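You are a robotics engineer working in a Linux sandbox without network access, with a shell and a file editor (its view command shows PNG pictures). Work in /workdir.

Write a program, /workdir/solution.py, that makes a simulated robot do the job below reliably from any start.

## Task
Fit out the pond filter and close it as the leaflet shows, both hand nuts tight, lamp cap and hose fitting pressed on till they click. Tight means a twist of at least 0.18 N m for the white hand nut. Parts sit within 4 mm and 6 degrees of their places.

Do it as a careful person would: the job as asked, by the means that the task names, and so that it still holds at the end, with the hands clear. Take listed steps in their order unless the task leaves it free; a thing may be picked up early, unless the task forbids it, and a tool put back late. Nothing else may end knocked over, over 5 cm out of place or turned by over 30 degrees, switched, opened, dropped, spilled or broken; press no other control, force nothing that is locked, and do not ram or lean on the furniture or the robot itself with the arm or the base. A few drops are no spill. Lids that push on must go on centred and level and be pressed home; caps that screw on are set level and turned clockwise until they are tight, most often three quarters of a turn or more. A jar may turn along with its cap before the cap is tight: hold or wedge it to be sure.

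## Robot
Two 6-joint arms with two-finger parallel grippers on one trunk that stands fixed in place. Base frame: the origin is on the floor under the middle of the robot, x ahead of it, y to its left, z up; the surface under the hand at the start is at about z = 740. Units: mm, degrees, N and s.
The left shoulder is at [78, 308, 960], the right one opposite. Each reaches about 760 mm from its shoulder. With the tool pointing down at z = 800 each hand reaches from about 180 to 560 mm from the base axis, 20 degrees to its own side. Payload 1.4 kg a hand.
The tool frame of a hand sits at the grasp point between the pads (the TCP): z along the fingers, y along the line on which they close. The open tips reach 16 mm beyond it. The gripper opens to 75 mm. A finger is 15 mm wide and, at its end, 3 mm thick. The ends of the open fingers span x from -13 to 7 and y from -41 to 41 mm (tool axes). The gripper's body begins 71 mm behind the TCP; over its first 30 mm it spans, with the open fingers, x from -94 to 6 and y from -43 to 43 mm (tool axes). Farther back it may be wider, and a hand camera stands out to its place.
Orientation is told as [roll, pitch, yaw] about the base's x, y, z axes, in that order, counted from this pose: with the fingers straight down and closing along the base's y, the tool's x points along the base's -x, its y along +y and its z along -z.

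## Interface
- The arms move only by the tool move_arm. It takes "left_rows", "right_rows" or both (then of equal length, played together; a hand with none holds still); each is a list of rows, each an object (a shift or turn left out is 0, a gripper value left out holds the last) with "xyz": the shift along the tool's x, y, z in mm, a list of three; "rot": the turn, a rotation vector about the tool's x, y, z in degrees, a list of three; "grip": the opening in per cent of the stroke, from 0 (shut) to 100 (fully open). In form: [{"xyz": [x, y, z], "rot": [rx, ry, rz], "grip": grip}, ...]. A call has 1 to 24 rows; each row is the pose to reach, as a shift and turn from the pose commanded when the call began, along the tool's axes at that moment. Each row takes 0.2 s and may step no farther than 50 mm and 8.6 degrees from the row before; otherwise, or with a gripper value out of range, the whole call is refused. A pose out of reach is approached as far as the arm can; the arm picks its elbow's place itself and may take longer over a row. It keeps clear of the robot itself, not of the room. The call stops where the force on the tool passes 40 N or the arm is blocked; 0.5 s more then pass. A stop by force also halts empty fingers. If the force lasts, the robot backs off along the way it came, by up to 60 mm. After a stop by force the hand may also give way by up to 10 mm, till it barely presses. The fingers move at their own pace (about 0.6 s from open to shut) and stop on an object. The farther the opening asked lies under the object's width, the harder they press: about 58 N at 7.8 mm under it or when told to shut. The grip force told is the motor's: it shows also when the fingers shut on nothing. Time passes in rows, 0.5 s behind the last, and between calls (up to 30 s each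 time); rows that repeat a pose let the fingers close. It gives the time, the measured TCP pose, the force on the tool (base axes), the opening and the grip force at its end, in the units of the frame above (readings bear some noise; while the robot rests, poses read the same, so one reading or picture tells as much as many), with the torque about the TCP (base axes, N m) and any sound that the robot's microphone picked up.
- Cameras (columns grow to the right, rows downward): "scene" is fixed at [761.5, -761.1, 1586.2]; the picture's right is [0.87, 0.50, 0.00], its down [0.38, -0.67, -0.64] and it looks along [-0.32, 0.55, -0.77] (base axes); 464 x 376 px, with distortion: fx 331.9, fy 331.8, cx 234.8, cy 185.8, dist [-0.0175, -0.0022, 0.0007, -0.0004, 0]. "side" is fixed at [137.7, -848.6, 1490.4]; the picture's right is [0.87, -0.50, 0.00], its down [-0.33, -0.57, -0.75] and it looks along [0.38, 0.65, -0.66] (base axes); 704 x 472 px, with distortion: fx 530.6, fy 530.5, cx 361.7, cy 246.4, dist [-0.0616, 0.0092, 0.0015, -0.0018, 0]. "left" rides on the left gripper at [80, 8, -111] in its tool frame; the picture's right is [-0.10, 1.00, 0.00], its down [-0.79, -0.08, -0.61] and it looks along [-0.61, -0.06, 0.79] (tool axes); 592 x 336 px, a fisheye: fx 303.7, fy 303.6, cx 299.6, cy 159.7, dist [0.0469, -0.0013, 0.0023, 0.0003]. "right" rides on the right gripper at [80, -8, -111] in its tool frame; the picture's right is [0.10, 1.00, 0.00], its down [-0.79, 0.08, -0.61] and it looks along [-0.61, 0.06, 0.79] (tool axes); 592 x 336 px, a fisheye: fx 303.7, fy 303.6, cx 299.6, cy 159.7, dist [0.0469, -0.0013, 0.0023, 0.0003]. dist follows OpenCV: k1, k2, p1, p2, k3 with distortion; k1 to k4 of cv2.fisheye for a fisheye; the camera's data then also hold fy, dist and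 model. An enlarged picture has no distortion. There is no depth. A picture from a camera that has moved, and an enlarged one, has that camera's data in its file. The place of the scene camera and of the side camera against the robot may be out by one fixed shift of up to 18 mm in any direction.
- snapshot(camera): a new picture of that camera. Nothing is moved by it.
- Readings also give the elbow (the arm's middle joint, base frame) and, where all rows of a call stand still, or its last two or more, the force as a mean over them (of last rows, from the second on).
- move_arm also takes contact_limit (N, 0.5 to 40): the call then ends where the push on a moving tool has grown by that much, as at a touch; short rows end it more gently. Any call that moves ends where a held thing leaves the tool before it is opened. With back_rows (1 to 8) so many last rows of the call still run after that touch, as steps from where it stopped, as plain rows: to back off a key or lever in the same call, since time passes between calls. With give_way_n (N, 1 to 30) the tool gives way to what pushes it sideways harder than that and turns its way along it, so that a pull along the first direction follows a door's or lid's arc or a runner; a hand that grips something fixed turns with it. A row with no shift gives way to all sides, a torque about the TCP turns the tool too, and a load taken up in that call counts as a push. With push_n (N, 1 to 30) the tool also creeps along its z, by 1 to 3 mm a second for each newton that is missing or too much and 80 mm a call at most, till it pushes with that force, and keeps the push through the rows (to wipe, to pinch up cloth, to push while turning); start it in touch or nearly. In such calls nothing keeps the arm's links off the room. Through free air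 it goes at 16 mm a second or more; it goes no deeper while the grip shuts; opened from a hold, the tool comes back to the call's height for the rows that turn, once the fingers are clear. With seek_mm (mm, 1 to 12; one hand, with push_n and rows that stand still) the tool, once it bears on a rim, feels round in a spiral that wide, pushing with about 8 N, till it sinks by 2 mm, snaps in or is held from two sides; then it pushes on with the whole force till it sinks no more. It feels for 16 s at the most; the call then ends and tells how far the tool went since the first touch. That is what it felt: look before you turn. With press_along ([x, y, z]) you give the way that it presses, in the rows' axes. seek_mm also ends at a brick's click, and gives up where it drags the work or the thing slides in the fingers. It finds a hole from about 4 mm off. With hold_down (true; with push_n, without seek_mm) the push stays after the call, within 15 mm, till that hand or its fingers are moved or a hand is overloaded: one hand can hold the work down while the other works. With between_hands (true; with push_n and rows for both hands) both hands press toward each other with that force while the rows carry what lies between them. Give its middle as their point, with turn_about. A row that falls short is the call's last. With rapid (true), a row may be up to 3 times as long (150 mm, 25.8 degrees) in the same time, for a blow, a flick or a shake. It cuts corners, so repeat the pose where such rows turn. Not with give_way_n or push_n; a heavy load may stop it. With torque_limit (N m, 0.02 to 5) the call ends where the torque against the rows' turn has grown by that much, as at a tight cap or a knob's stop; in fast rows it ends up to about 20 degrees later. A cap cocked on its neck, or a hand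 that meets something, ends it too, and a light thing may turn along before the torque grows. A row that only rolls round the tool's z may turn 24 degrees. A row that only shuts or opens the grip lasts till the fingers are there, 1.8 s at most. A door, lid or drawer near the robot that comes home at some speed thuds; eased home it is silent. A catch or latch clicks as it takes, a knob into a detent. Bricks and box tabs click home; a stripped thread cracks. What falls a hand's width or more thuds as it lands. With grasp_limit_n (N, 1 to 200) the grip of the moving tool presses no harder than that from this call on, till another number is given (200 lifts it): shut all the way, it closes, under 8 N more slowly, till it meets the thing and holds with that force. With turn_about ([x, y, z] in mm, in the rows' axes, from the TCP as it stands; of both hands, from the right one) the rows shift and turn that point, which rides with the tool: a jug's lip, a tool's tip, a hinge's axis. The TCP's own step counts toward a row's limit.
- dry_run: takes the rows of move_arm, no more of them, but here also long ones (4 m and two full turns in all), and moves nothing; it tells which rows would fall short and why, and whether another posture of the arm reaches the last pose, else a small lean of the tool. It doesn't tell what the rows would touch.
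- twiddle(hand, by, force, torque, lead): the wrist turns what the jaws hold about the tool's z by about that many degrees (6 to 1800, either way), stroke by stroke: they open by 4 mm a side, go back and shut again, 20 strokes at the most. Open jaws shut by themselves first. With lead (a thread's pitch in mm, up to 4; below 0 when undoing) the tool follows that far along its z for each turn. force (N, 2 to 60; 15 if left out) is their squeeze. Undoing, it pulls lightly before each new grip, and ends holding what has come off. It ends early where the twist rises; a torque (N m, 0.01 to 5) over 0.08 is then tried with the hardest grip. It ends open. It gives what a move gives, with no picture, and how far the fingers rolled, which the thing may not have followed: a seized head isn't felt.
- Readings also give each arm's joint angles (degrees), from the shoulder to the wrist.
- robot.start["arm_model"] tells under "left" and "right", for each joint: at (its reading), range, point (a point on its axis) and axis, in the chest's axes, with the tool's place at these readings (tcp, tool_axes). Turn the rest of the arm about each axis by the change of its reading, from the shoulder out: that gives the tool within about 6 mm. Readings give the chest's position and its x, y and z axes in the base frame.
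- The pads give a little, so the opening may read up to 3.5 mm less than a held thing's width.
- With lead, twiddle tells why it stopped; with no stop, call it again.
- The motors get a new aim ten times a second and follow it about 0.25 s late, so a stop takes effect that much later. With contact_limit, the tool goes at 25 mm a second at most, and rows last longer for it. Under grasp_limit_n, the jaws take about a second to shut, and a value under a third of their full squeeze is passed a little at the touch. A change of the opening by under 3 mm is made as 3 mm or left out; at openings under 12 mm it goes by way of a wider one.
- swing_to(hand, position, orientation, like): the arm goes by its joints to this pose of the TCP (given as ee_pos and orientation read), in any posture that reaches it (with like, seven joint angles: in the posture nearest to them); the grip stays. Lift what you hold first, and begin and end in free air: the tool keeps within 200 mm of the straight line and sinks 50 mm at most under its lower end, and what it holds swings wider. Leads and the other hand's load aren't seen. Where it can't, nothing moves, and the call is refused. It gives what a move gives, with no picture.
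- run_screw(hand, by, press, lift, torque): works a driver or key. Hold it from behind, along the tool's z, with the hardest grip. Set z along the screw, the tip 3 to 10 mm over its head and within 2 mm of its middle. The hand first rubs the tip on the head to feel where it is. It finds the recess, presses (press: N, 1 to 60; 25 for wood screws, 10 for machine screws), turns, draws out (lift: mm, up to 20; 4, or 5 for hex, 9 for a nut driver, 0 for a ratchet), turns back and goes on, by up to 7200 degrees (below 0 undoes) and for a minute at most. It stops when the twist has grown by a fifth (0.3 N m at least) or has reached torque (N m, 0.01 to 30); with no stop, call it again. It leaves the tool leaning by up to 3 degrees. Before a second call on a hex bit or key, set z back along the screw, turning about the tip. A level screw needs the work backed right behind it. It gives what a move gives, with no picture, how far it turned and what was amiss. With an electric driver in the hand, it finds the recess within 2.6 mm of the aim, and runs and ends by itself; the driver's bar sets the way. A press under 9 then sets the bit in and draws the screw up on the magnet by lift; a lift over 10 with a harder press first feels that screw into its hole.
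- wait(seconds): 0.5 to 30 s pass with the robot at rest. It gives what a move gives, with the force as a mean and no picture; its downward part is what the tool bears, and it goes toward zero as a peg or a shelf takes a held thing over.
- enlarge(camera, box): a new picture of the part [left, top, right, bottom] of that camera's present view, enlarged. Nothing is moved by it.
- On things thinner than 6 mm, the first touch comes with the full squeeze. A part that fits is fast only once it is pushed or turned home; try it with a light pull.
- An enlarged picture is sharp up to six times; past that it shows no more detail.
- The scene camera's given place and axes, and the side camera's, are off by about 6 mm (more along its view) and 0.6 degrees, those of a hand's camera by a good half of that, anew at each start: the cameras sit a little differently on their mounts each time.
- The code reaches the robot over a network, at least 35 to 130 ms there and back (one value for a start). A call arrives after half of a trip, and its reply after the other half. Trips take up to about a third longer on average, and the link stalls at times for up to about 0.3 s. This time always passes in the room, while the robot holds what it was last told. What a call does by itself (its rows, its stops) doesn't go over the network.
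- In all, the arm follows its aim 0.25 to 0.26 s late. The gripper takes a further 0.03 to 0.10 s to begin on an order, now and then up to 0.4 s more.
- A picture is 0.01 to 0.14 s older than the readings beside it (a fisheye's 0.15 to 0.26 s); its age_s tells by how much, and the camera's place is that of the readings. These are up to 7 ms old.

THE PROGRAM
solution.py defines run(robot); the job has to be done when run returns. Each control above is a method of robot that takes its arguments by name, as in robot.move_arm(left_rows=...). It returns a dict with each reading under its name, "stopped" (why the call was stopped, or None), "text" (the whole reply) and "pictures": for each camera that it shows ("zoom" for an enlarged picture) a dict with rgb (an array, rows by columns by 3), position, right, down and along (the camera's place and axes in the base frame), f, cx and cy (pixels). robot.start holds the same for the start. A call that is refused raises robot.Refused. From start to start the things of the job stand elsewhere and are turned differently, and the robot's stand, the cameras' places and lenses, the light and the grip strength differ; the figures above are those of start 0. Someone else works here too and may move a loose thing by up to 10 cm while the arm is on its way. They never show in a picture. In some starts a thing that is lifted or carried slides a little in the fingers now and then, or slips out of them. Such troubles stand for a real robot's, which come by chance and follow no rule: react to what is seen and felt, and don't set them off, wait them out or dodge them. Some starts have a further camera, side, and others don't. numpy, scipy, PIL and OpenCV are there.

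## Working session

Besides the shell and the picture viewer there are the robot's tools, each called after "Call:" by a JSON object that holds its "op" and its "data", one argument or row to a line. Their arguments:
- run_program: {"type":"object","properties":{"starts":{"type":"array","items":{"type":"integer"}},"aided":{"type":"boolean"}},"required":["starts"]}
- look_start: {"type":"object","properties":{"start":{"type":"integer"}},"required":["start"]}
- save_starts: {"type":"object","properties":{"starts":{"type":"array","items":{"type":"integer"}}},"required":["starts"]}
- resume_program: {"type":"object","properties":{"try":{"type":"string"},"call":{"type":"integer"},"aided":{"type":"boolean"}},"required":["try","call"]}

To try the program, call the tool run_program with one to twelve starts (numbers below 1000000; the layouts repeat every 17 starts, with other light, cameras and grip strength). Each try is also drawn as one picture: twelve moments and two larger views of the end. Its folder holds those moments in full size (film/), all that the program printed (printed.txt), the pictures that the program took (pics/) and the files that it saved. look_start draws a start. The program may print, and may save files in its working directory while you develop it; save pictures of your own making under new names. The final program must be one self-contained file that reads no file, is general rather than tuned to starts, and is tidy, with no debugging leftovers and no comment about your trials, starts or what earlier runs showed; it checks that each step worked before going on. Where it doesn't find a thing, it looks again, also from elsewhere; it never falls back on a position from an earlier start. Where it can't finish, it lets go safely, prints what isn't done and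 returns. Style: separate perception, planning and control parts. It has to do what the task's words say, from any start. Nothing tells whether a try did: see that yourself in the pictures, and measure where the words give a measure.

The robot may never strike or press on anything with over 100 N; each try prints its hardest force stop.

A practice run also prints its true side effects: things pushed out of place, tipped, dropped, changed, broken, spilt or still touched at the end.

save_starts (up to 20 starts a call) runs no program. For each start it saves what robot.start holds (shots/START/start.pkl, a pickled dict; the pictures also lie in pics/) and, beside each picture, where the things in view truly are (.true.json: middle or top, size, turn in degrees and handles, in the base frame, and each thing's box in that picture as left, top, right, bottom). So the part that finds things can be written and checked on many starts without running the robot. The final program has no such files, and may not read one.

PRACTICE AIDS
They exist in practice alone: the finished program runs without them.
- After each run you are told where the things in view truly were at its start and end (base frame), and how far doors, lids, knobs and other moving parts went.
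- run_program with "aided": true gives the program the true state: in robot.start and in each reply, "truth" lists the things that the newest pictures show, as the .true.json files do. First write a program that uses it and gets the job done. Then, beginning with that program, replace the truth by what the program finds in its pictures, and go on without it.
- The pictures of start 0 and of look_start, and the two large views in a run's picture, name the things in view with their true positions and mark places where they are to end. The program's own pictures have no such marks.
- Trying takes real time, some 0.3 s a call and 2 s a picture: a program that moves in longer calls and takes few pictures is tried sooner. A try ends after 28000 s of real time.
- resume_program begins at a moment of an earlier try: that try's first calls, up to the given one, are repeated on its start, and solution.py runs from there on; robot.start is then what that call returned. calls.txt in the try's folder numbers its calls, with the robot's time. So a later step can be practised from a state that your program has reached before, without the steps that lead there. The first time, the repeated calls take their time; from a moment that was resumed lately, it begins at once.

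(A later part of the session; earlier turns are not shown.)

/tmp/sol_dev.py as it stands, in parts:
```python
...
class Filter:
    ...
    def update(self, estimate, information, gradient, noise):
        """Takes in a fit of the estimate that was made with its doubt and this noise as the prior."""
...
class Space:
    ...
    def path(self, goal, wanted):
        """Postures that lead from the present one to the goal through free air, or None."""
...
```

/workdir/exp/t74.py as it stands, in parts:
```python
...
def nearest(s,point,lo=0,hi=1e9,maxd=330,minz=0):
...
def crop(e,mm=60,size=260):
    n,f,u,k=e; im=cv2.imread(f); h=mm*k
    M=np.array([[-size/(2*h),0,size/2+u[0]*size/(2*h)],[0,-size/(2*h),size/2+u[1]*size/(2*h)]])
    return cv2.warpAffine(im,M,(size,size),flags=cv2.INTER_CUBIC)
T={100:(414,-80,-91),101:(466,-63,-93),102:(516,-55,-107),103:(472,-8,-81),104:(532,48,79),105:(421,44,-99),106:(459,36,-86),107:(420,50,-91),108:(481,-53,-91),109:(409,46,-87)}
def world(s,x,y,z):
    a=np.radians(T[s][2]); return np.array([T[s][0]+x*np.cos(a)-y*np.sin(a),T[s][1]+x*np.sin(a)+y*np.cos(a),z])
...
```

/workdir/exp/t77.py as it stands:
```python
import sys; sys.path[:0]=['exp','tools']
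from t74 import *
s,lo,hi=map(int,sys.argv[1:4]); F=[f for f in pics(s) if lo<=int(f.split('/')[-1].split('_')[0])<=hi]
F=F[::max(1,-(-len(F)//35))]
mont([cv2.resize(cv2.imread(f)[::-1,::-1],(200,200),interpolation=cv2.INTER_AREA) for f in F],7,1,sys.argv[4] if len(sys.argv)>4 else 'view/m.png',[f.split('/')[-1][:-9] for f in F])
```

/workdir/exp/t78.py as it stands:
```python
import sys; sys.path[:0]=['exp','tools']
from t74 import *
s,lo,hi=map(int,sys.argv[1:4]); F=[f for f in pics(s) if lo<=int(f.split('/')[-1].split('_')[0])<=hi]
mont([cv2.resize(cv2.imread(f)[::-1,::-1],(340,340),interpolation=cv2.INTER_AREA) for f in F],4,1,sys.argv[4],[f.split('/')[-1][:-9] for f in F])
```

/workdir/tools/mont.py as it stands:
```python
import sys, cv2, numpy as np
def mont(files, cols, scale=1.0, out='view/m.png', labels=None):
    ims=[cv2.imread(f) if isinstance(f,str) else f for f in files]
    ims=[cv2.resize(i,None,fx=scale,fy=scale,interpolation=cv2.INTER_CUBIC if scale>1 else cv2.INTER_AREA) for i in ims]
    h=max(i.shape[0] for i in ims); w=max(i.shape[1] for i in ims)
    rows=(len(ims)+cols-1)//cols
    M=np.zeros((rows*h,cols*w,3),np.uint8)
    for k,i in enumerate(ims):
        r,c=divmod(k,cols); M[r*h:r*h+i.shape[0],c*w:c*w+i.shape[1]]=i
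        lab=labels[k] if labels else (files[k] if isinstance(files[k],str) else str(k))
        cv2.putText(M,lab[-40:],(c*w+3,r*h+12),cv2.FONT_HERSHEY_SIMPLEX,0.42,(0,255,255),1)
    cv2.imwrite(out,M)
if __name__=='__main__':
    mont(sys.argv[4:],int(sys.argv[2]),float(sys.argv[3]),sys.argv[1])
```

```bash
cd /workdir; cat src/h_plan.py
```

```text
# ======================================================================================
# Planning: free space and paths
# ======================================================================================

JOINT_ROOM = 3.5 * DEG


class Space:
    """Tells how far an arm, with what it carries, keeps clear of everything else."""

    FAR, ARM_GAP, TRUNK_GAP = 40.0, 15.0, 4.0

    def __init__(self, world, limb, opening=None, without=(), loaded=True, alone=False):
        self.limb, self.chain = limb, limb.chain
        self.balls = hand_balls(round(limb.opening if opening is None else opening))
        self.bodies = [(TRUNK, np.eye(4))]
        for thing in world.things.values():
            if thing.holder is limb and loaded:
                cloud = apply(thing.unknown.value, thing.shape.cloud)
                self.balls = np.vstack([self.balls, np.c_[cloud, np.ones(len(cloud))]])
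            elif thing.known and thing.holder is not limb and thing not in without:
                self.bodies.append((thing.shape, thing.frame))
        self.other_arm = [] if alone else world.other(limb).bodies()

    def clearance(self, postures):
        """The least gap in each posture. The robot keeps off its trunk by its readings, so these count as well."""
        true = np.reshape(postures, (-1, 6))
        told = self.chain.tool(true + self.limb.angles - self.limb.true_angles())
        hand = self.balls[:, :3] @ told[:, :3, :3].swapaxes(1, 2) + told[:, None, :3, 3]
        gaps = self.gaps(true)
        near = hand[..., 0].min(1) < TRUNK.high[0] + self.FAR
        if near.any():
            to_trunk = TRUNK.distance(hand[near].reshape(-1, 3)).reshape(near.sum(), -1) - self.balls[:, 3]
            gaps[near] = np.minimum(gaps[near], to_trunk.min(1) - self.TRUNK_GAP)
        return gaps.reshape(np.shape(postures)[:-1])

    def gaps(self, postures):
        frames = self.chain.frames(postures)
        groups = {6: self.balls, **LINK_BALLS}
        radii = np.tile(np.concatenate([balls[:, 3] for balls in groups.values()]), len(frames))
        centres = np.concatenate([balls[:, :3] @ frames[:, k, :3, :3].swapaxes(1, 2) + frames[:, k, None, :3, 3]
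                                  for k, balls in groups.items()], axis=1).reshape(-1, 3)
        gaps = np.full(len(centres), self.FAR)
        reach = (radii + self.FAR + self.ARM_GAP)[:, None]
        lows, highs = (centres - reach).T.copy(), (centres + reach).T.copy()
        for number, (shape, frame) in enumerate(self.other_arm + self.bodies):
            corners = apply(frame, shape.corners)
            near = np.ones(len(centres), bool)
            for axis in range(3):
                near &= (lows[axis] < corners[:, axis].max()) & (highs[axis] > corners[:, axis].min())
            if near.any():
                distances = shape.distance(apply(inverse(frame), centres[near])) - radii[near]
                gaps[near] = np.minimum(gaps[near], distances - self.ARM_GAP * (number < len(self.other_arm)))
        return gaps.reshape(len(frames), -1).min(1)

    def travel(self, starts, ends):
        """About how far the parts of the arm move between postures."""
        return np.linalg.norm((np.asarray(ends) - starts) * (520, 480, 420, 330, 260, 170), axis=-1)

    def path(self, goal, wanted):
        """Postures that lead from the present one to the goal through free air, or None."""
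        ends = np.array([self.limb.true_angles(), goal])
        at_ends = np.minimum(self.clearance(ends) - 1.5, wanted)

        def is_free(start, end):
            postures = np.linspace(start, end, int(self.travel(start, end) / 14) + 2)
            needed = (at_ends + 0.25 * np.maximum(self.travel(ends, postures[:, None]) - 10, 0)).min(1)
            return (self.clearance(postures) > np.minimum(needed, wanted)).all()

        if is_free(*ends):
            return [goal]
        nodes = np.vstack([self.raised(ends[0]), self.raised(ends[1]), roaming_postures(self.limb)[:150]])
        nodes = np.vstack([ends, nodes[self.clearance(nodes) > 0.7 * wanted]])
        lengths = self.travel(nodes[:, None], nodes) + 40
        checked = set()
        for _ in range(250):
            route = cheapest_route(lengths)
            if route is None:
                return None
            for a, b in zip(route, route[1:]):
                if (a, b) not in checked and not is_free(nodes[a], nodes[b]):
                    lengths[a, b] = lengths[b, a] = np.inf
                    break
                checked.add((a, b))
            else:
                return list(nodes[route[1:]])
        return None

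    def raised(self, posture):
        """Postures above the given one and drawn back from it."""
        tool = self.chain.tool(posture)
        inward = unit((self.chain.base - tool[:3, 3]) * (1, 1, 0))
        tools = [shifted(tool, up * Z + back * inward) for up in (25, 60, 110, 170, 230) for back in (0, 40, 110)]
        lifted = [posture - np.array([0, shoulder, 0, wrist, 0, 0]) * DEG
                  for shoulder in (6, 14, 25) for wrist in (0, -12)]
        postures = np.vstack([self.chain.solve(np.array(tools)), lifted])
        return postures[self.limb.room(postures) > JOINT_ROOM]


def cheapest_route(costs):
    """The nodes from node 0 to node 1, or None."""
    totals, before = dijkstra(costs, indices=0, return_predecessors=True)
    route = [1]
    while np.isfinite(totals[1]) and route[0] != 0:
        route.insert(0, before[route[0]])
    return route if route[0] == 0 else None


@functools.lru_cache(maxsize=2)
def roaming_postures(limb):
    """Postures spread over the air above the table, to pass through or to look from."""
    rng, tools = np.random.default_rng(1), []
    for _ in range(9000):
        place = rng.uniform((190, -560, 880), (680, 560, 1130))
        outward = np.arctan2(*(place - limb.chain.base)[1::-1])
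        tools.append(tool_pose(place, outward + rng.uniform(-95, 95) * DEG, rng.uniform(-25, 55) * DEG))
    postures = limb.chain.solve(np.array(tools))
    return postures[(limb.chain.room(postures) > 9 * DEG) & (abs(postures[:, 0]) < 75 * DEG)]


def viewpoint(world, limb, points, hidden=(), keep_off=(), unlike=(), distance=260.0):
    """A posture from which the hand's camera sees the points well, and not along the directions given."""
    postures = np.vstack([limb.true_angles(), roaming_postures(limb)])
    cameras = limb.chain.tool(postures) @ limb.mount.value
    middle = np.mean(points, axis=0)
    rays = middle - cameras[:, :3, 3]
    right, down, along = np.einsum("na,nab->bn", unit(rays), cameras[:, :3, :3])
    space = Space(world, limb)
    space.other_arm += keep_off
    costs = (2 * np.log(np.linalg.norm(rays, axis=1) / distance) ** 2 + space.travel(postures[0], postures) / 2500
             + 1.5 * right ** 2 + 3 * (down + 0.15) ** 2 + 2 * (unit(rays)[:, 2] + 0.7) ** 2)
    for way in unlike:
        cosines = unit(rays) @ unit(way)
        costs += 2.5 * np.maximum(cosines, 0.1) ** 2 + cosines ** 2
    costs[(along < 0.5) | (abs(right) > 0.65) | (abs(down) > 0.4)] = np.inf
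    some = np.argsort(costs)[:400]
    some = some[np.isfinite(costs[some]) & (space.clearance(postures[some]) > 30)][:50]
    bodies = [(thing.shape, thing.frame) for thing in world.things.values() if thing.known and thing not in hidden]
    bodies += world.other(limb).bodies() + [(TRUNK_IN_VIEW, np.eye(4))]
    for k in some:
        rays = points - cameras[k, :3, 3]
        own = [(limb.bodies()[0][0], cameras[k] @ inverse(limb.mount.value))]
        depth = cast(own + bodies, cameras[k, :3, 3], unit(rays))[0]
        costs[k] += 5 * np.mean(depth < np.linalg.norm(rays, axis=1) - 4)
    return postures[some[np.argsort(costs[some])[:4]]]


# ======================================================================================
# Planning: grasps and transfers
# ======================================================================================

GAP, LEAST_GAP = 5, 3

Grasp = collections.namedtuple("Grasp", "tool width cost")

# How a hand comes at a thing: the share of the usual clearance that it keeps and the gap at each open finger.
# In a cramped place it may pinch with its very tips, and be swivelled out of line with the thing.
Style = collections.namedtuple("Style", "reserve gap cramped swivel", defaults=(False, 0))
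ROOMY, SNUG = Style(1, GAP), Style(0.6, LEAST_GAP)
CRAMPED = [Style(0.55, gap, True, swivel * DEG) for swivel in range(-45, 46, 9) for gap in (3, 6, 11)]
Leg = collections.namedtuple("Leg", "limb grasp tool destination style", defaults=[ROOMY])


class Station:
    """Where a thing can be taken or left, in its holder's frame, and how far it goes straight up to be free.

    Gates are the heights over the station at which the thing enters a narrow place, each with the
    play that there is along x and y. Push is the force with which the fingers seat it.
    Care weighs against a slanted hand. Stray is how much farther aside each new attempt at a gate aims.
    """

    def __init__(self, holder, local, lift=45.0, gates=(), push=0.0, care=1.0, clicks=False, stray=0.5):
        self.holder, self.local, self.lift, self.gates = holder, local, lift, gates
        self.push, self.care, self.clicks, self.stray = push, care, clicks, stray

    @property
    def frame(self):
        return self.holder.frame @ self.local if self.holder else self.local


@functools.lru_cache(maxsize=None)
def grasps_of(part, cramped=False):
    """The hand's poses, in the part's frame, in which nothing but the pads touches the part."""
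    result = []
    for hold in (*part.holds, *part.pinches * cramped):
        balls = hand_balls(hold.width + 6)
        for tilt in np.arange(-180, 180, 7.5) * DEG if hold.frame[2, 2] > 0.9 else [0.0]:
            for retreat in np.clip((0, 1.5, 3, 5), hold.retreat, None):
                tool = hold.frame @ tool_pose((0, 0, 0), 0, tilt) @ pose(-PAD_MIDDLE - retreat * Z)
                if (part.shape.distance(apply(tool, balls[:, :3])) - balls[:, 3]).min() > 2:
                    result.append(Grasp(tool, hold.width, hold.cost + retreat / 4))
                    break
    return result


def grasp_on(thing):
    """The grasp in which a thing is held now."""
    return Grasp(inverse(thing.unknown.value), thing.width, 0)


def strain(limb, postures, tools, care, least_room):
    """How awkward postures are for exact work; infinite where the arm can't take them."""
    room = limb.room(postures)
    lean = np.arccos(np.clip(-tools[..., 2, 2], -1, 1))
    costs = (care * (lean / (32 * DEG)) ** 2 + np.maximum(0, 1.5 - room / (10 * DEG))
             + (postures[..., 4] / (55 * DEG)) ** 2 + 0.3 * (postures[..., 5] / (100 * DEG)) ** 2)
    return np.where(room > least_room, costs, np.inf)


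def swivelled(tools, angle):
    """Hand poses turned about the vertical through their pads."""
    result = tools @ pose(PAD_MIDDLE)
    result[..., :3, :3] = rotation(Z * angle) @ result[..., :3, :3]
    return result @ pose(-PAD_MIDDLE)


def opening_for(width, style):
    return min(width + 2 * style.gap, STROKE - 1)


class Access:
    """What each grasp costs an arm at a station. Until it is checked, only the arm's reach and the table count."""

    def __init__(self, world, limb, thing, station, grasps, style):
        self.world, self.limb, self.station, self.style = world, limb, station, style
        self.thing, self.ignored = thing, [] if style.cramped else [thing]
        self.widths = np.array([grasp.width for grasp in grasps])
        twins = thing.part.twins_among(72) if style.cramped else thing.part.twins
        tools = np.array([grasp.tool for grasp in grasps])
        self.tools = swivelled(station.frame @ twins @ tools[:, None], style.swivel)
        balls = np.array([hand_balls(opening_for(width, style)).T for width in self.widths])
        lowest = (self.tools[..., 2, :3] @ balls[:, :3] - balls[:, None, 3]).min(-1) + self.tools[..., 2, 3]
        above = lowest > TABLE_Z + 3.5 * style.reserve - 2
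        self.all_costs = np.full(above.shape, np.inf)
        low, high = (self.reach(self.tools[above], height) for height in (0, station.lift))
        self.all_costs[above] = (np.maximum(low, high) if station.gates else low) + 0.3 * high
        self.expected = 3 * np.maximum(0, 1 - (lowest - TABLE_Z) / 9)
        self.checked = False

    @staticmethod
    def lifted(tools, height):
        return tools + np.multiply.outer(height, pose(Z) - np.eye(4))

    def reach(self, tools, height):
        tools = self.lifted(tools, height)
        postures = self.limb.chain.solve(tools)
        return strain(self.limb, postures, tools, self.station.care, JOINT_ROOM * self.style.reserve)

    @property
    def costs(self):
        return (self.all_costs + self.expected * (not self.checked)).min(1)

    def tool(self, number):
        return self.tools[number, self.all_costs[number].argmin()]

    def check(self):
        self.checked = True
        self.all_costs[self.all_costs > self.all_costs.min() + 20] = np.inf
        self.weigh_clearance(True, np.zeros(1), 0)
        self.all_costs[self.all_costs.argsort(1).argsort(1) >= 7] = np.inf
        for opened in (True, False):
            self.weigh_clearance(opened, np.linspace(0, self.station.lift, int(self.station.lift / 14) + 2), 1)

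    def weigh_clearance(self, opened, heights, weight):
        needed = self.style.reserve * (3.5 + 4 * heights / heights.max(initial=1)) - 2
        for width in set(self.widths):
            chosen = np.isfinite(self.all_costs) & (self.widths == width)[:, None]
            if chosen.any():
                opening, ignored = (opening_for(width, self.style), self.ignored) if opened else (width, [self.thing])
                space = Space(self.world, self.limb, opening, ignored, loaded=False, alone=True)
                gaps = space.clearance(self.limb.chain.solve(self.lifted(self.tools[chosen][:, None], heights)))
                tight = 1.5 * np.maximum(0, 1 - gaps.min(1) / 9) + np.maximum(0, 1 - gaps[:, -1] / 20)
                tight += 3 * self.style.cramped * np.maximum(0, 3 - gaps.min(1))
                self.all_costs[chosen] += np.where((gaps > needed).all(1), weight * tight, np.inf)


def bother(world, thing, station, style):
    """What the cheapest grasp at a station costs."""
    grasps, costs = grasps_of(thing.part, style.cramped), []
    for limb in world.limbs.values():
        access = Access(world, limb, thing, station, grasps, style)
        access.check()
        costs += list(access.costs + [grasp.cost for grasp in grasps])
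    return min(costs) + abs(style.swivel) / (15 * DEG)


def is_handy(world, thing):
    """Tells whether a hand gets at a lying thing with room to spare, also once it has rolled a little."""
    frame = thing.frame
    apex = frame[:3, 3] + frame[:3, 2] * np.clip((TABLE_Z - frame[2, 3]) / frame[2, 2], -200, 200)
    stations = [Station(None, upright(apex, angle) @ pose(-apex) @ frame) for angle in (0, *both(30 * DEG))]
    return all(bother(world, thing, station, ROOMY) < np.inf for station in stations)


def free_spots(world, thing, rest_numbers):
    """Stations on the table, away from its edges and from other things."""
    table, shape = world.things["table"], thing.shape
    half = TABLE_SIZE / 2 - 45
    places = apply(table.frame, np.mgrid[-half[0]:half[0]:15, -half[1]:half[1]:15, 0:1].reshape(3, -1).T)
    bodies = [(other.shape, other.frame) for other in world.things.values()
              if other.known and other not in (thing, table)] + [(TRUNK, np.eye(4))]

    def room(points):
        edge = (TABLE_SIZE / 2 - abs(apply(inverse(table.frame), points)[:, :2])).min(1)
        return np.min([edge] + [body.distance(apply(inverse(frame), points)) for body, frame in bodies], axis=0)

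    reaches = np.array([np.linalg.norm((places - limb.chain.base)[:, :2], axis=1) for limb in world.limbs.values()])
    rooms = np.minimum(room(places + 10 * Z), room(places + 100 * Z))
    stations = []
    for reach in (reaches.max(0), *reaches):
        merits = np.minimum(rooms, shape.radius + 35) - abs(reach - 360) / 8
        for _ in range(5):
            place = places[merits.argmax()]
            merits[np.linalg.norm(places - place, axis=1) < 60] = -np.inf
            for rest in (shape.rests[number] for number in rest_numbers):
                centred = shifted(rest, -apply(rest, shape.centre) * (1, 1, 0))
                for yaw in thing.part.distinct_yaws(rest, 30):
                    frame = upright(place, yaw) @ centred
                    if room(apply(frame, shape.cloud)).min() > 18:
                        stations.append(Station(None, frame))
    return stations


class Ways:
    """The ways on which a thing can get from a source to a target, if need be with rests and new grasps between."""

    def __init__(self, world, thing, source, target, style):
        self.world, self.thing, self.style = world, thing, style
        self.limbs, self.grasps = list(world.limbs.values()), grasps_of(thing.part, style.cramped)
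        self.stations, self.accesses = [], []
        if thing.holder in self.limbs:
            self.grasps = [grasp_on(thing)] + self.grasps
        self.add([source, target])
        for access in self.accesses[0] if thing.holder in self.limbs else ():
            access.checked, access.all_costs[:] = True, np.inf
            access.all_costs[0, 0] = 0 if access.limb is thing.holder else np.inf

    def add(self, stations):
        for station in stations:
            style = SNUG if self.style.cramped and self.stations else self.style
            self.stations.append(station)
            self.accesses.append([Access(self.world, limb, self.thing, station, self.grasps, style)
                                  for limb in self.limbs])

    def cheapest(self, fickleness):
        """The cost of the cheapest way and its first move. Grasps are checked only when a way needs them.

        Fickleness adds chance to the costs, so that a way that has failed is not tried again and again.
        """
        count, own_costs = len(self.grasps), np.tile([grasp.cost + 5.0 for grasp in self.grasps], len(self.limbs))
        for _ in range(200):
            costs = np.array([np.concatenate([access.costs for access in row]) for row in self.accesses])
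            costs += np.random.default_rng(fickleness).uniform(0, 2 * fickleness, costs.shape)
            legs = np.array([(costs + row + own_costs).min(1) for row in costs])
            if self.style.cramped and self.stations[1].gates:
                legs[0, 1] = np.inf
            route = cheapest_route(legs)
            if route is None:
                break
            pairs = list(zip(route, route[1:]))
            choices = [(costs[a] + costs[b] + own_costs).argmin() for a, b in pairs]
            needed = [self.accesses[k][choice // count] for choice, pair in zip(choices, pairs) for k in pair]
            if all(access.checked for access in needed):
                first, number = needed[0], choices[0] % count
                leg = Leg(first.limb, self.grasps[number], first.tool(number), self.stations[route[1]], self.style)
                note("route", [(self.limbs[c // count].name, self.stations[k].frame[:3, 3].round().tolist(), round(np.degrees(np.arccos(-self.accesses[k][c // count].tool(c % count)[2, 2])))) for c, k in zip(choices, route[1:])], legs[route[:-1], route[1:]].sum())
                return legs[route[:-1], route[1:]].sum(), leg
            for access in needed:
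                if not access.checked:
                    access.check()
        return np.inf, None


def styles_for(world, thing, source, setbacks):
    """The styles in which a hand may get at a thing, the roomiest first."""
    yield from (ROOMY, SNUG)
    if not (source.holder or thing.holder):
        rng = np.random.default_rng(setbacks)
        costs = {style: bother(world, thing, source, style) + rng.uniform(0, setbacks) for style in CRAMPED}
        yield from sorted((style for style in CRAMPED if costs[style] < np.inf), key=costs.get)[:5]


def next_leg(world, thing, source, target, setbacks=0):
    """The first move toward the target, in the roomiest style that gets there. Or None."""
    lying, fickleness = source.frame[2, 2] < 0.9, max(0, setbacks - 1)
    rest_numbers = range(min(2, len(thing.shape.rests)) if lying else 1)
    for style in styles_for(world, thing, source, setbacks):
        ways = Ways(world, thing, source, target, style)
        cost, leg = ways.cheapest(fickleness)
        if cost >= 11:
            ways.add(spare_stations(world.things, thing.name))
            ways.add(free_spots(world, thing, rest_numbers) if thing.part.stands else [])
            leg = ways.cheapest(fickleness)[1] or leg
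        if leg:
            return leg
    return None


def screwing_leg(world, nut, station):
    """The arm and the grasp for turning a nut on its stud, and how far that arm can swing to either side.

    The hand heads away from its shoulder. There the big joints hardly move, so their friction hides no twist.
    """
    swings, options = np.arange(0, 91, 10) * DEG, []
    for limb, grasp in itertools.product(world.limbs.values(), grasps_of(nut.part)):
        if abs(grasp.tool[1, 1] - 1) > 1e-3 or grasp.tool[2, 2] > -0.6:
            continue
        outward = np.arctan2(*(station.frame[:3, 3] - limb.chain.base)[1::-1])
        tools = np.array([[upright(station.frame[:3, 3], outward + yaw) @ grasp.tool for yaw in both(swing)]
                          for swing in swings])
        postures = limb.chain.solve(tools)
        good = limb.room(postures) > np.where(swings > 31 * DEG, 3 * JOINT_ROOM, JOINT_ROOM)[:, None]
        if good[:3].all():
            good &= Space(world, limb, grasp.width + 2 * GAP, [nut], alone=True).clearance(postures) > 3
            reach = swings[np.cumprod(good.all(1)).sum() - 1] * good[0].all()
            cost = grasp.cost + strain(limb, postures[0, 0], tools[0, 0], 3, 0) + 1 / (reach + 1e-3)
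            options.append((cost, Leg(limb, grasp, tools[0, 0], station), reach))
    return min(options, key=lambda option: option[0], default=(0, None, 0))[1:]
```

```bash
cd /workdir; sed -n 1,60p src/g_search.py; tail -c 1300 exp/t73.py; for s in 110 111 113 115 117 121; do echo $s; cat runs/045_start$s/printed.txt | cut -c1-200; ls runs/045_start$s/pics | grep png | sort -n | tail -1; done
```

```text
# ======================================================================================
# Perception: searching for things
# ======================================================================================

CELL = np.array([6.0, 6.0, 9.0])
LEVELS = 13


def resting(frame, shift, yaw, lean=0.2):
    """Covariance of a thing that rests on something level, in the thing's own axes."""
    turn = np.kron(np.eye(2), frame[:3, :3])
    return turn.T @ spread((shift, shift, 0.3), (lean, lean, yaw)) @ turn


def agreement(picture, shape, frame, others):
    """How well the colours fit where the picture should show the shape, and how many pixels that is."""
    corners = apply(inverse(picture.frame) @ frame, shape.corners)
    pixels = picture.pixels(corners)
    low, high = np.clip(pixels.min(0), 0, picture.size - 1), np.clip(pixels.max(0), 0, picture.size - 1)
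    if (high - low).min() < 4 or corners[:, 2].max() < 30:
        return 0.0, 0.0
    pixels = low + picture.grid(20) / picture.size * (high - low)
    _, material, _, owner = picture.cast([(shape, frame)] + others, pixels)
    own = (owner == 0) & (material != ANY)
    if own.sum() < 6:
        return 0.0, 0.0
    fits = likeness(picture.sample(picture.rgb, pixels[None, own])[0], material[own])
    shares = np.bincount(material[own])[material[own]] ** -0.5
    return float(np.average(np.minimum(fits / 0.6, 1), weights=shares)), own.mean() * (high - low).prod()


def judge(world, pictures, thing, frame, most=3):
    """The merit of a guess at a resting thing's pose, once it is fitted in the pictures that show most of it."""
    shape = world.whole(thing)
    others = {picture: world.bodies(picture, thing, riders=False) for picture in pictures}
    areas = {picture: agreement(picture, shape, frame, others[picture])[1] for picture in pictures}
    best = [picture for picture in sorted(areas, key=areas.get, reverse=True)[:most] if areas[picture] > 150]
    merits, own = [], resting(frame, 4 + shape.radius / 25, 7 * thing.part.has_heading(frame)) + MODEL_NOISE
    for picture in best:
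        camera = world.filter.doubt(picture.camera.estimate().inverse() @ Estimate(frame))
        fit = Fit(picture, shape, frame, own + camera, others[picture])
        merits.append(fit.support * agreement(picture, shape, fit.frame, others[picture])[0])
    return np.average(merits, weights=[areas[picture] ** 0.5 for picture in best]) if best else 0.0


@functools.lru_cache(maxsize=32)
def template(shape, rest_number):
    """Points with materials and weights: for the resting shape's inside and, below zero, for the air round it."""
    rng, rest = np.random.default_rng(0), shape.rests[rest_number]
    corners = apply(rest, shape.corners)
    points = rng.uniform(corners.min(0) - (18, 18, 0), corners.max(0) + (18, 18, 0), (30000, 3))
    points = points[points[:, 2] < LEVELS * CELL[2]]
    local, materials = apply(inverse(rest), points), np.full(len(points), ANY)
    for solid in shape.solids:
        materials[solid.distance(local) < 0] = MATERIAL_INDEX[solid.material]
    gaps = Solid(corners, "any").distance(points)
    air = np.flatnonzero((gaps > 7) & (gaps < 18))
    rows = []
1,792,88),wd=(481,-95,792,-92),sp=(478,-137,792),oc=(434,-136,794),pc=(524,-139,794),bp=(483,-9,795,-92),rp=(481,-41,795,88),gp=(480,-75,795,89),b=[(484,41,794),(529,41,794),(438,43,794)],lid=(480,-53,863,-92),lamp=(478,-136,826),n=[(485,89,862),(477,-195,862)])),
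109:((409,46,-87),dict(yd=(406,109,792,93),wd=(411,5,792,-87),sp=(413,-38,792),oc=(369,-40,794),pc=(459,-36,794),bp=(408,91,795,-87),rp=(409,58,795,-87),gp=(410,25,795,93),b=[(404,141,794),(450,143,794),(360,139,794)],lid=(408,47,863,-87),lamp=(412,-37,826),n=[(402,188,862),(416,-96,862)]))}
P=dict(yd=[(-64,0,792)],wd=[(41,0,792)],sp=[(84,0,792)],oc=[(84,-45,794)],pc=[(84,45,794)],bp=[(-44.5,0,795)],rp=[(-11.5,0,795)],gp=[(21.5,0,795)],b=[(-95,y,794) for y in(-45,0,45)],lid=[(0,0,863)],lamp=[(84,0,826)],n=[(-142,0,862),(142,0,862)])
for s,((x,y,a),parts) in E.items():
    c,sn=np.cos(np.radians(a)),np.sin(np.radians(a)); worst=(0,''); wy=0
    for k,v in parts.items():
        for p in v if isinstance(v,list) else [v]:
            l=np.array([c*(p[0]-x)+sn*(p[1]-y),-sn*(p[0]-x)+c*(p[1]-y),p[2]])
            worst=max(worst,(round(float(np.linalg.norm(np.array(P[k])-l,axis=1).min()),1),k))
            if len(p)>3: m=360 if k=='lid' else 180; wy=max(wy,abs((p[3]-a+m/2)%m-m/2))
    print(s,'worst mm',worst,'worst deg',wy)
110
Setback with the brush 1: the arm does not get there.
Setback with the hose fitting: the hose fitting is not where it was.
The filter is fitted out and closed: both nuts are tight, and cap and fitting have clicked.
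1283_zoom.png
111
Setback with the hose fitting: the hose fitting is not where it was.
The filter is fitted out and closed: both nuts are tight, and cap and fitting have clicked.
1239_zoom.png
113
Setback with the lamp cap: the lamp cap is not where it was.
Setback with the lamp cap: the lamp cap can't be seen in the hand.
The filter is fitted out and closed: both nuts are tight, and cap and fitting have clicked.
1264_zoom.png
115
Setback with the hose fitting: the hose fitting is not where it was.
The filter is fitted out and closed: both nuts are tight, and cap and fitting have clicked.
1216_zoom.png
117
Setback with the brush 1: the brush 1 is not where it was.
Setback with the brush 1: the brush 1 is not where it was.
Setback with the brush 1: the brush 1 is not where it was.
Setback with the hose fitting: the hose fitting has not stayed in its place.
The filter is fitted out and closed: both nuts are tight, and cap and fitting have clicked.
1264_zoom.png
121
Setback with the red pad: the red pad does not go home.
Setback in tightening the nut 1: the fingers don't get to the nut 1.
Setback in tightening the nut 1: the fingers don't get to the nut 1.
Setback in tightening the nut 2: the fingers don't get to the nut 2.
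Setback with the lamp: stopped in row 5 (left hand): the held thing left the tool; the commanded pose is now the measured one.
Setback with the hose fitting: the hose fitting can't be put down as it is held.
Setback with the lamp cap: the lamp cap is not where it was.
The filter is fitted out and closed: both nuts are tight, and cap and fitting have clicked.
1726_zoom.png
```

```bash
cd /workdir; cat > exp/t87.py <<'E'
import numpy as np
E={
110:((522,46,92),dict(yd=(526,-18,792,-87),wd=(520,87,792,92),sp=(519,129,792),oc=(564,132,794),pc=(473,128,794),bp=(525,0,795,92),rp=(523,35,795,-88),gp=(521,67,795,-88),b=[(481,-51,794),(527,-49,794),(571,-48,794)],lid=(523,46,863,92),lamp=(519,130,826),n=[(528,-96,862),(516,188,862)])),
111:((494,55,-100),dict(yd=(505,118,792,80),wd=(487,15,792,80),sp=(480,-28,792),oc=(435,-21,794),pc=(524,-35,794),bp=(501,100,795,-100),rp=(496,67,795,-100),gp=(490,34,795,-100),b=[(555,141,794),(466,156,794),(511,149,794)],lid=(495,56,863,-100),lamp=(481,-26,826),n=[(470,-85,862),(519,195,862)])),
112:((410,-85,-91),dict(yd=(412,-21,792,-91),wd=(410,-126,792,-91),sp=(408,-169,792),oc=(363,-169,794),pc=(453,-170,794),bp=(410,-41,795,89),rp=(410,-73,795,89),gp=(411,-106,795,89),b=[(367,10,794),(457,9,794),(411,9,794)],lid=(411,-85,863,-91),lamp=(409,-169,826),n=[(407,-227,862),(413,57,862)])),
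113:((403,71,-93),dict(yd=(406,135,792,87),wd=(401,30,792,87),sp=(399,-13,792),oc=(354,-11,794),pc=(445,-14,794),bp=(404,117,795,-93),rp=(403,83,795,-93),gp=(403,49,795,-93),b=[(363,168,794),(452,164,794),(407,166,794)],lid=(402,71,863,-93),lamp=(399,-13,826),n=[(397,-71,862),(410,213,862)])),
114:((453,82,-88),dict(yd=(451,147,792,92),wd=(455,42,792,92),sp=(456,-2,792),pc=(501,0,794),bp=(452,127,795,-89),rp=(452,95,795,92),gp=(454,62,795,-88),b=[(405,176,794),(495,179,794),(450,177,794)],lid=(453,83,863,-88),lamp=(456,-1,826),n=[(458,-60,862),(449,224,862)],cap=(455,0,869))),
115:((486,-30,-87),dict(yd=(482,34,792,93),wd=(489,-71,792,-87),sp=(491,-114,792),oc=(446,-116,794),pc=(536,-112,794),bp=(483,15,795,93),rp=(485,-18,795,93),gp=(487,-52,795,-87),b=[(436,63,794),(526,68,794)],lid=(486,-30,863,-87),lamp=(490,-114,826),n=[(479,112,862),(493,-172,862)],cap=(490,-114,869))),
116:((399,6,-89),dict(yd=(399,71,792,91),wd=(400,-35,792,-89),sp=(401,-78,792),oc=(356,-78,794),pc=(446,-77,794),bp=(400,51,795,-89),rp=(400,19,795,91),gp=(401,-14,795,-89),b=[(443,102,794),(398,102,794),(353,101,794)],lid=(399,7,863,-89),lamp=(401,-76,826),n=[(401,-136,862),(397,148,862)])),
117:((413,-80,-91),dict(yd=(414,-17,792,-91),wd=(413,-121,792,-91),sp=(411,-164,792),oc=(366,-163,794),pc=(457,-166,794),bp=(414,-35,795,89),rp=(414,-68,795,-91),gp=(414,-101,795,89),b=[(415,14,794),(371,16,794),(461,14,794)],lid=(413,-80,863,-91),lamp=(411,-164,826),n=[(416,62,862),(410,-222,862)])),
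121:((534,46,80),dict(yd=(524,-17,792,-100),wd=(541,86,792,80),sp=(549,128,792),oc=(594,121,794),pc=(504,137,794),bp=(527,2,795,-100),rp=(533,34,795,-100),gp=(538,66,795,-100),b=[(473,-40,794),(518,-48,794),(562,-56,794)],lid=(534,46,863,80),lamp=(549,129,826),n=[(509,-94,862),(559,186,862)])),
124:((421,50,-90),dict(yd=(421,114,792,90),wd=(421,9,792,90),sp=(420,-35,792),oc=(375,-34,794),pc=(466,-34,794),bp=(419,95,795,-90),rp=(422,62,795,-90),gp=(421,29,795,-90),b=[(376,144,794),(420,145,794),(466,145,794)],lid=(420,51,863,-90),lamp=(421,-33,826),n=[(421,-92,862),(420,192,862)]))}
P=dict(cap=[(84,0,869)],fit=[(-95,0,873)],yd=[(-64,0,792)],wd=[(41,0,792)],sp=[(84,0,792)],oc=[(84,-45,794)],pc=[(84,45,794)],bp=[(-44.5,0,795)],rp=[(-11.5,0,795)],gp=[(21.5,0,795)],b=[(-95,y,794) for y in(-45,0,45)],lid=[(0,0,863)],lamp=[(84,0,826)],n=[(-142,0,862),(142,0,862)])
def check(E):
  for s,((x,y,a),parts) in E.items():
    c,sn=np.cos(np.radians(a)),np.sin(np.radians(a)); worst=(0,''); wy=0
    for k,v in parts.items():
        for p in v if isinstance(v,list) else [v]:
            l=np.array([c*(p[0]-x)+sn*(p[1]-y),-sn*(p[0]-x)+c*(p[1]-y),p[2]])
            worst=max(worst,(round(float(np.linalg.norm(np.array(P[k])-l,axis=1).min()),1),k))
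            if len(p)>3: m=360 if k=='lid' else 180; wy=max(wy,abs((p[3]-a+m/2)%m-m/2))
    print(s,'worst mm',worst,'worst deg',wy)
if __name__=='__main__': check(E)
E
python3 exp/t87.py
python3 - <<'E'
import sys; sys.path[:0]=['exp','tools']
import t74,t87
from t74 import *
T.clear(); T.update({s:v[0] for s,v in t87.E.items()})
ims,lab=[],[]
for s in T:
    for x in (-95,84):
        for e in nearest(s,world(s,x,0,872))[-2:]: ims.append(crop(e,45,200)); lab.append(f'{s} {e[0]}')
mont(ims,8,1,'view/m.png',lab)
E
```

```text
110 worst mm (2.1, 'bp') worst deg 1.0
111 worst mm (2.3, 'lamp') worst deg 0
112 worst mm (1.5, 'gp') worst deg 0
113 worst mm (2.1, 'bp') worst deg 0
114 worst mm (2.2, 'cap') worst deg 1.0
115 worst mm (0.9, 'wd') worst deg 0
116 worst mm (2.2, 'gp') worst deg 0
117 worst mm (1.5, 'gp') worst deg 0
121 worst mm (1.2, 'rp') worst deg 0
124 worst mm (2.1, 'bp') worst deg 0
```

View /workdir/view/m.png

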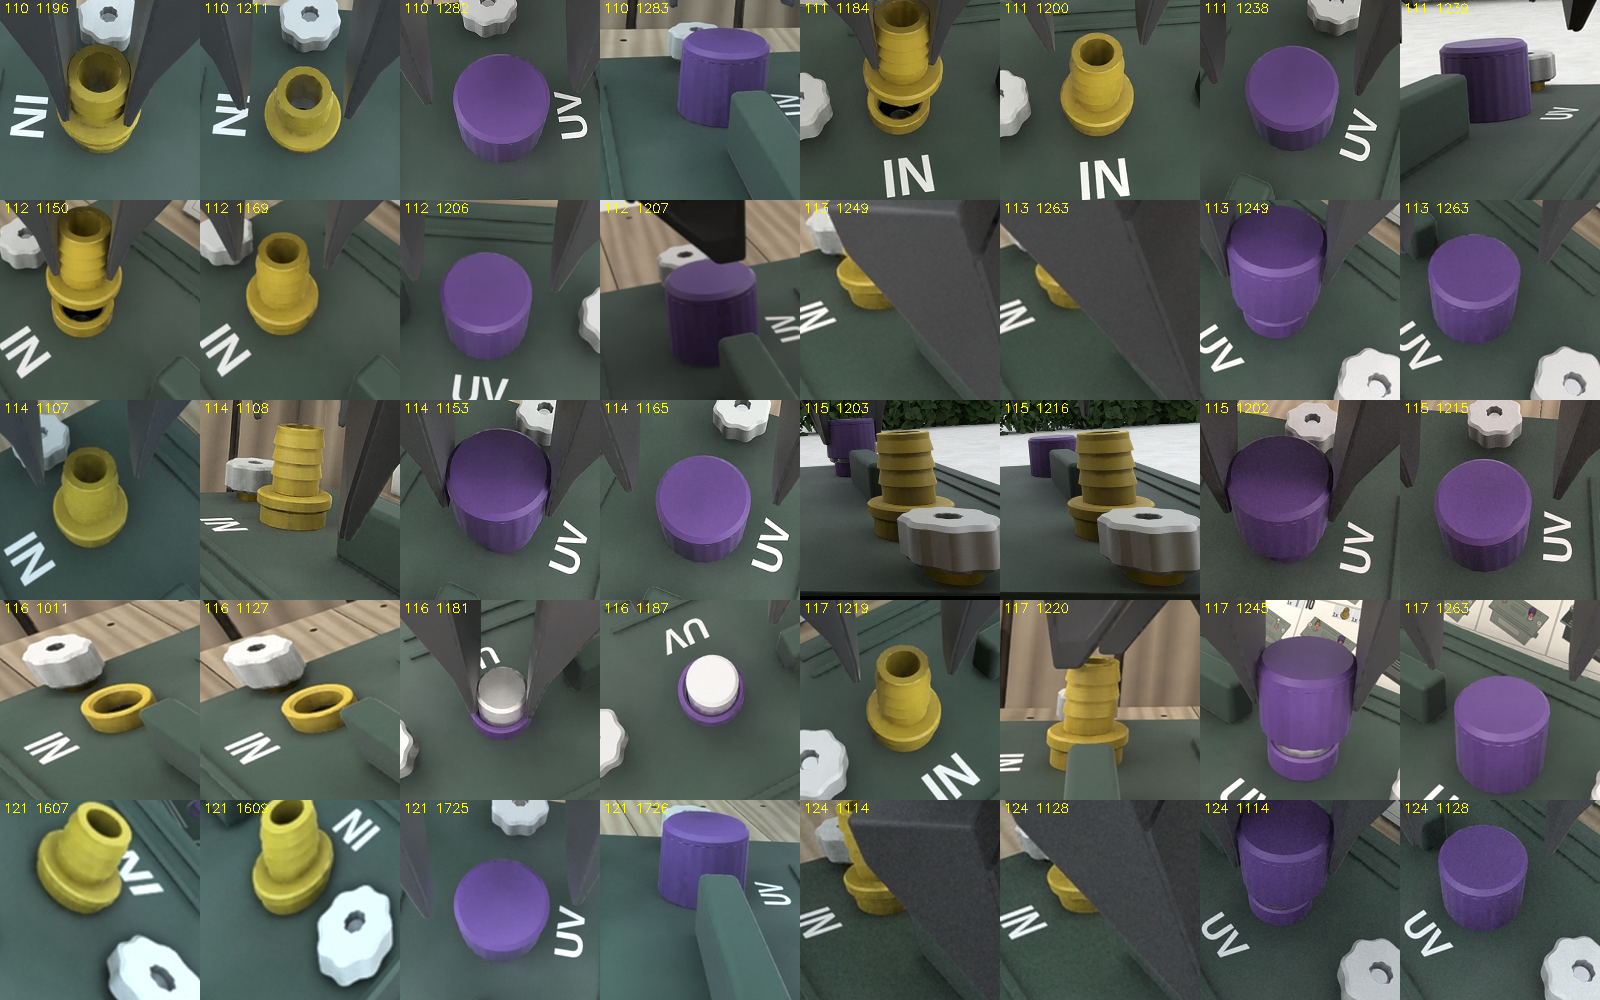

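```bash
cd /workdir; python3 exp/t77.py 117 130 290 view/m.png; python3 exp/t77.py 111 1060 1200 view/m2.png
```

```text
(no output)
```

View /workdir/view/m.png

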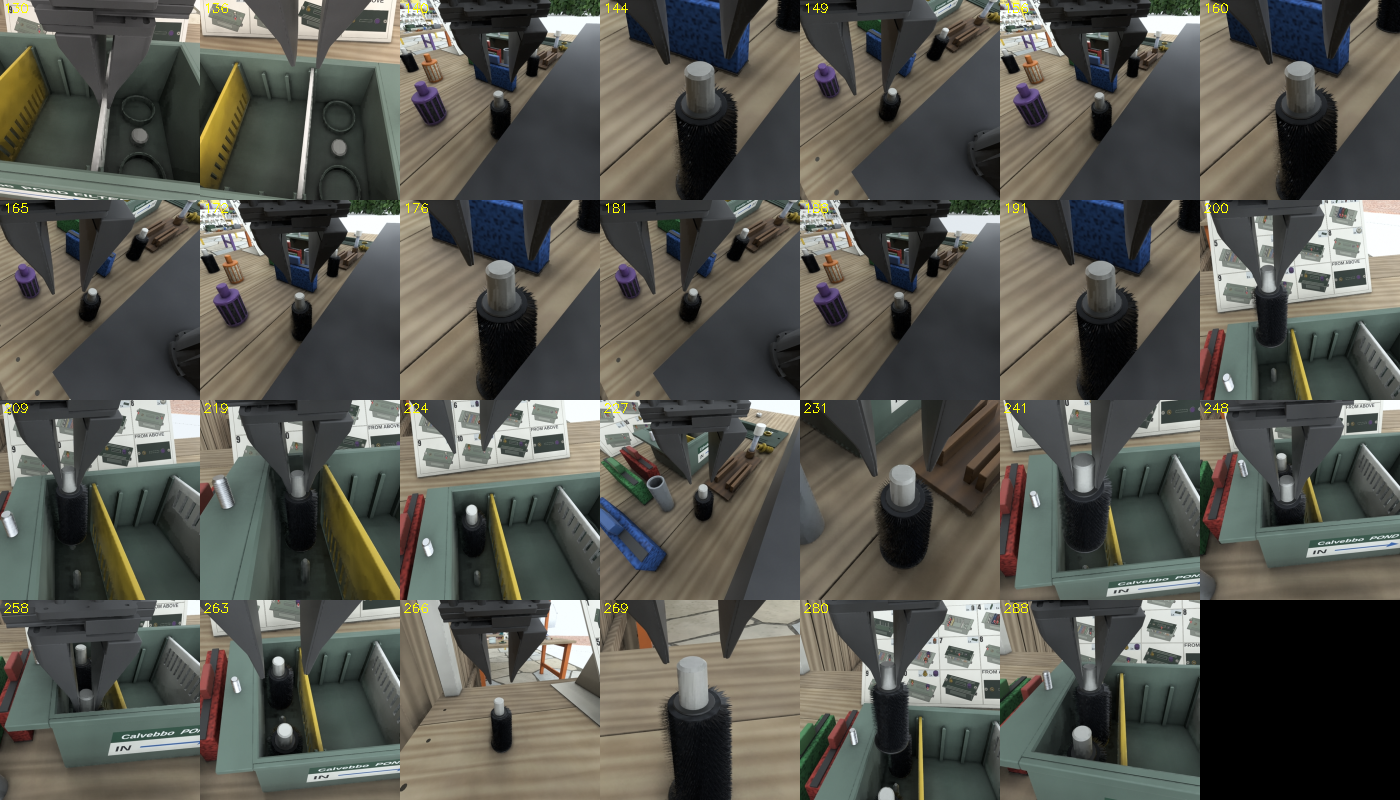

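View /workdir/view/m2.png

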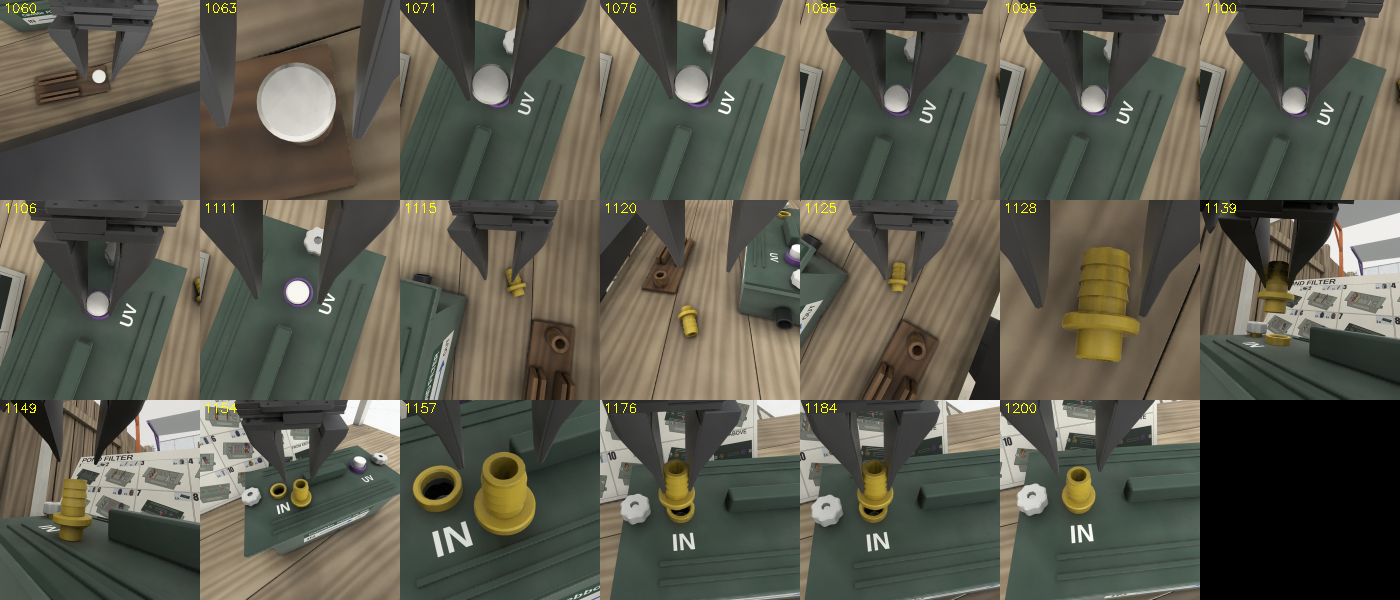

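```bash
cd /workdir; python3 exp/t78.py 117 139 166 view/m.png; python3 exp/t78.py 117 184 199 view/m2.png
```

```text
(no output)
```

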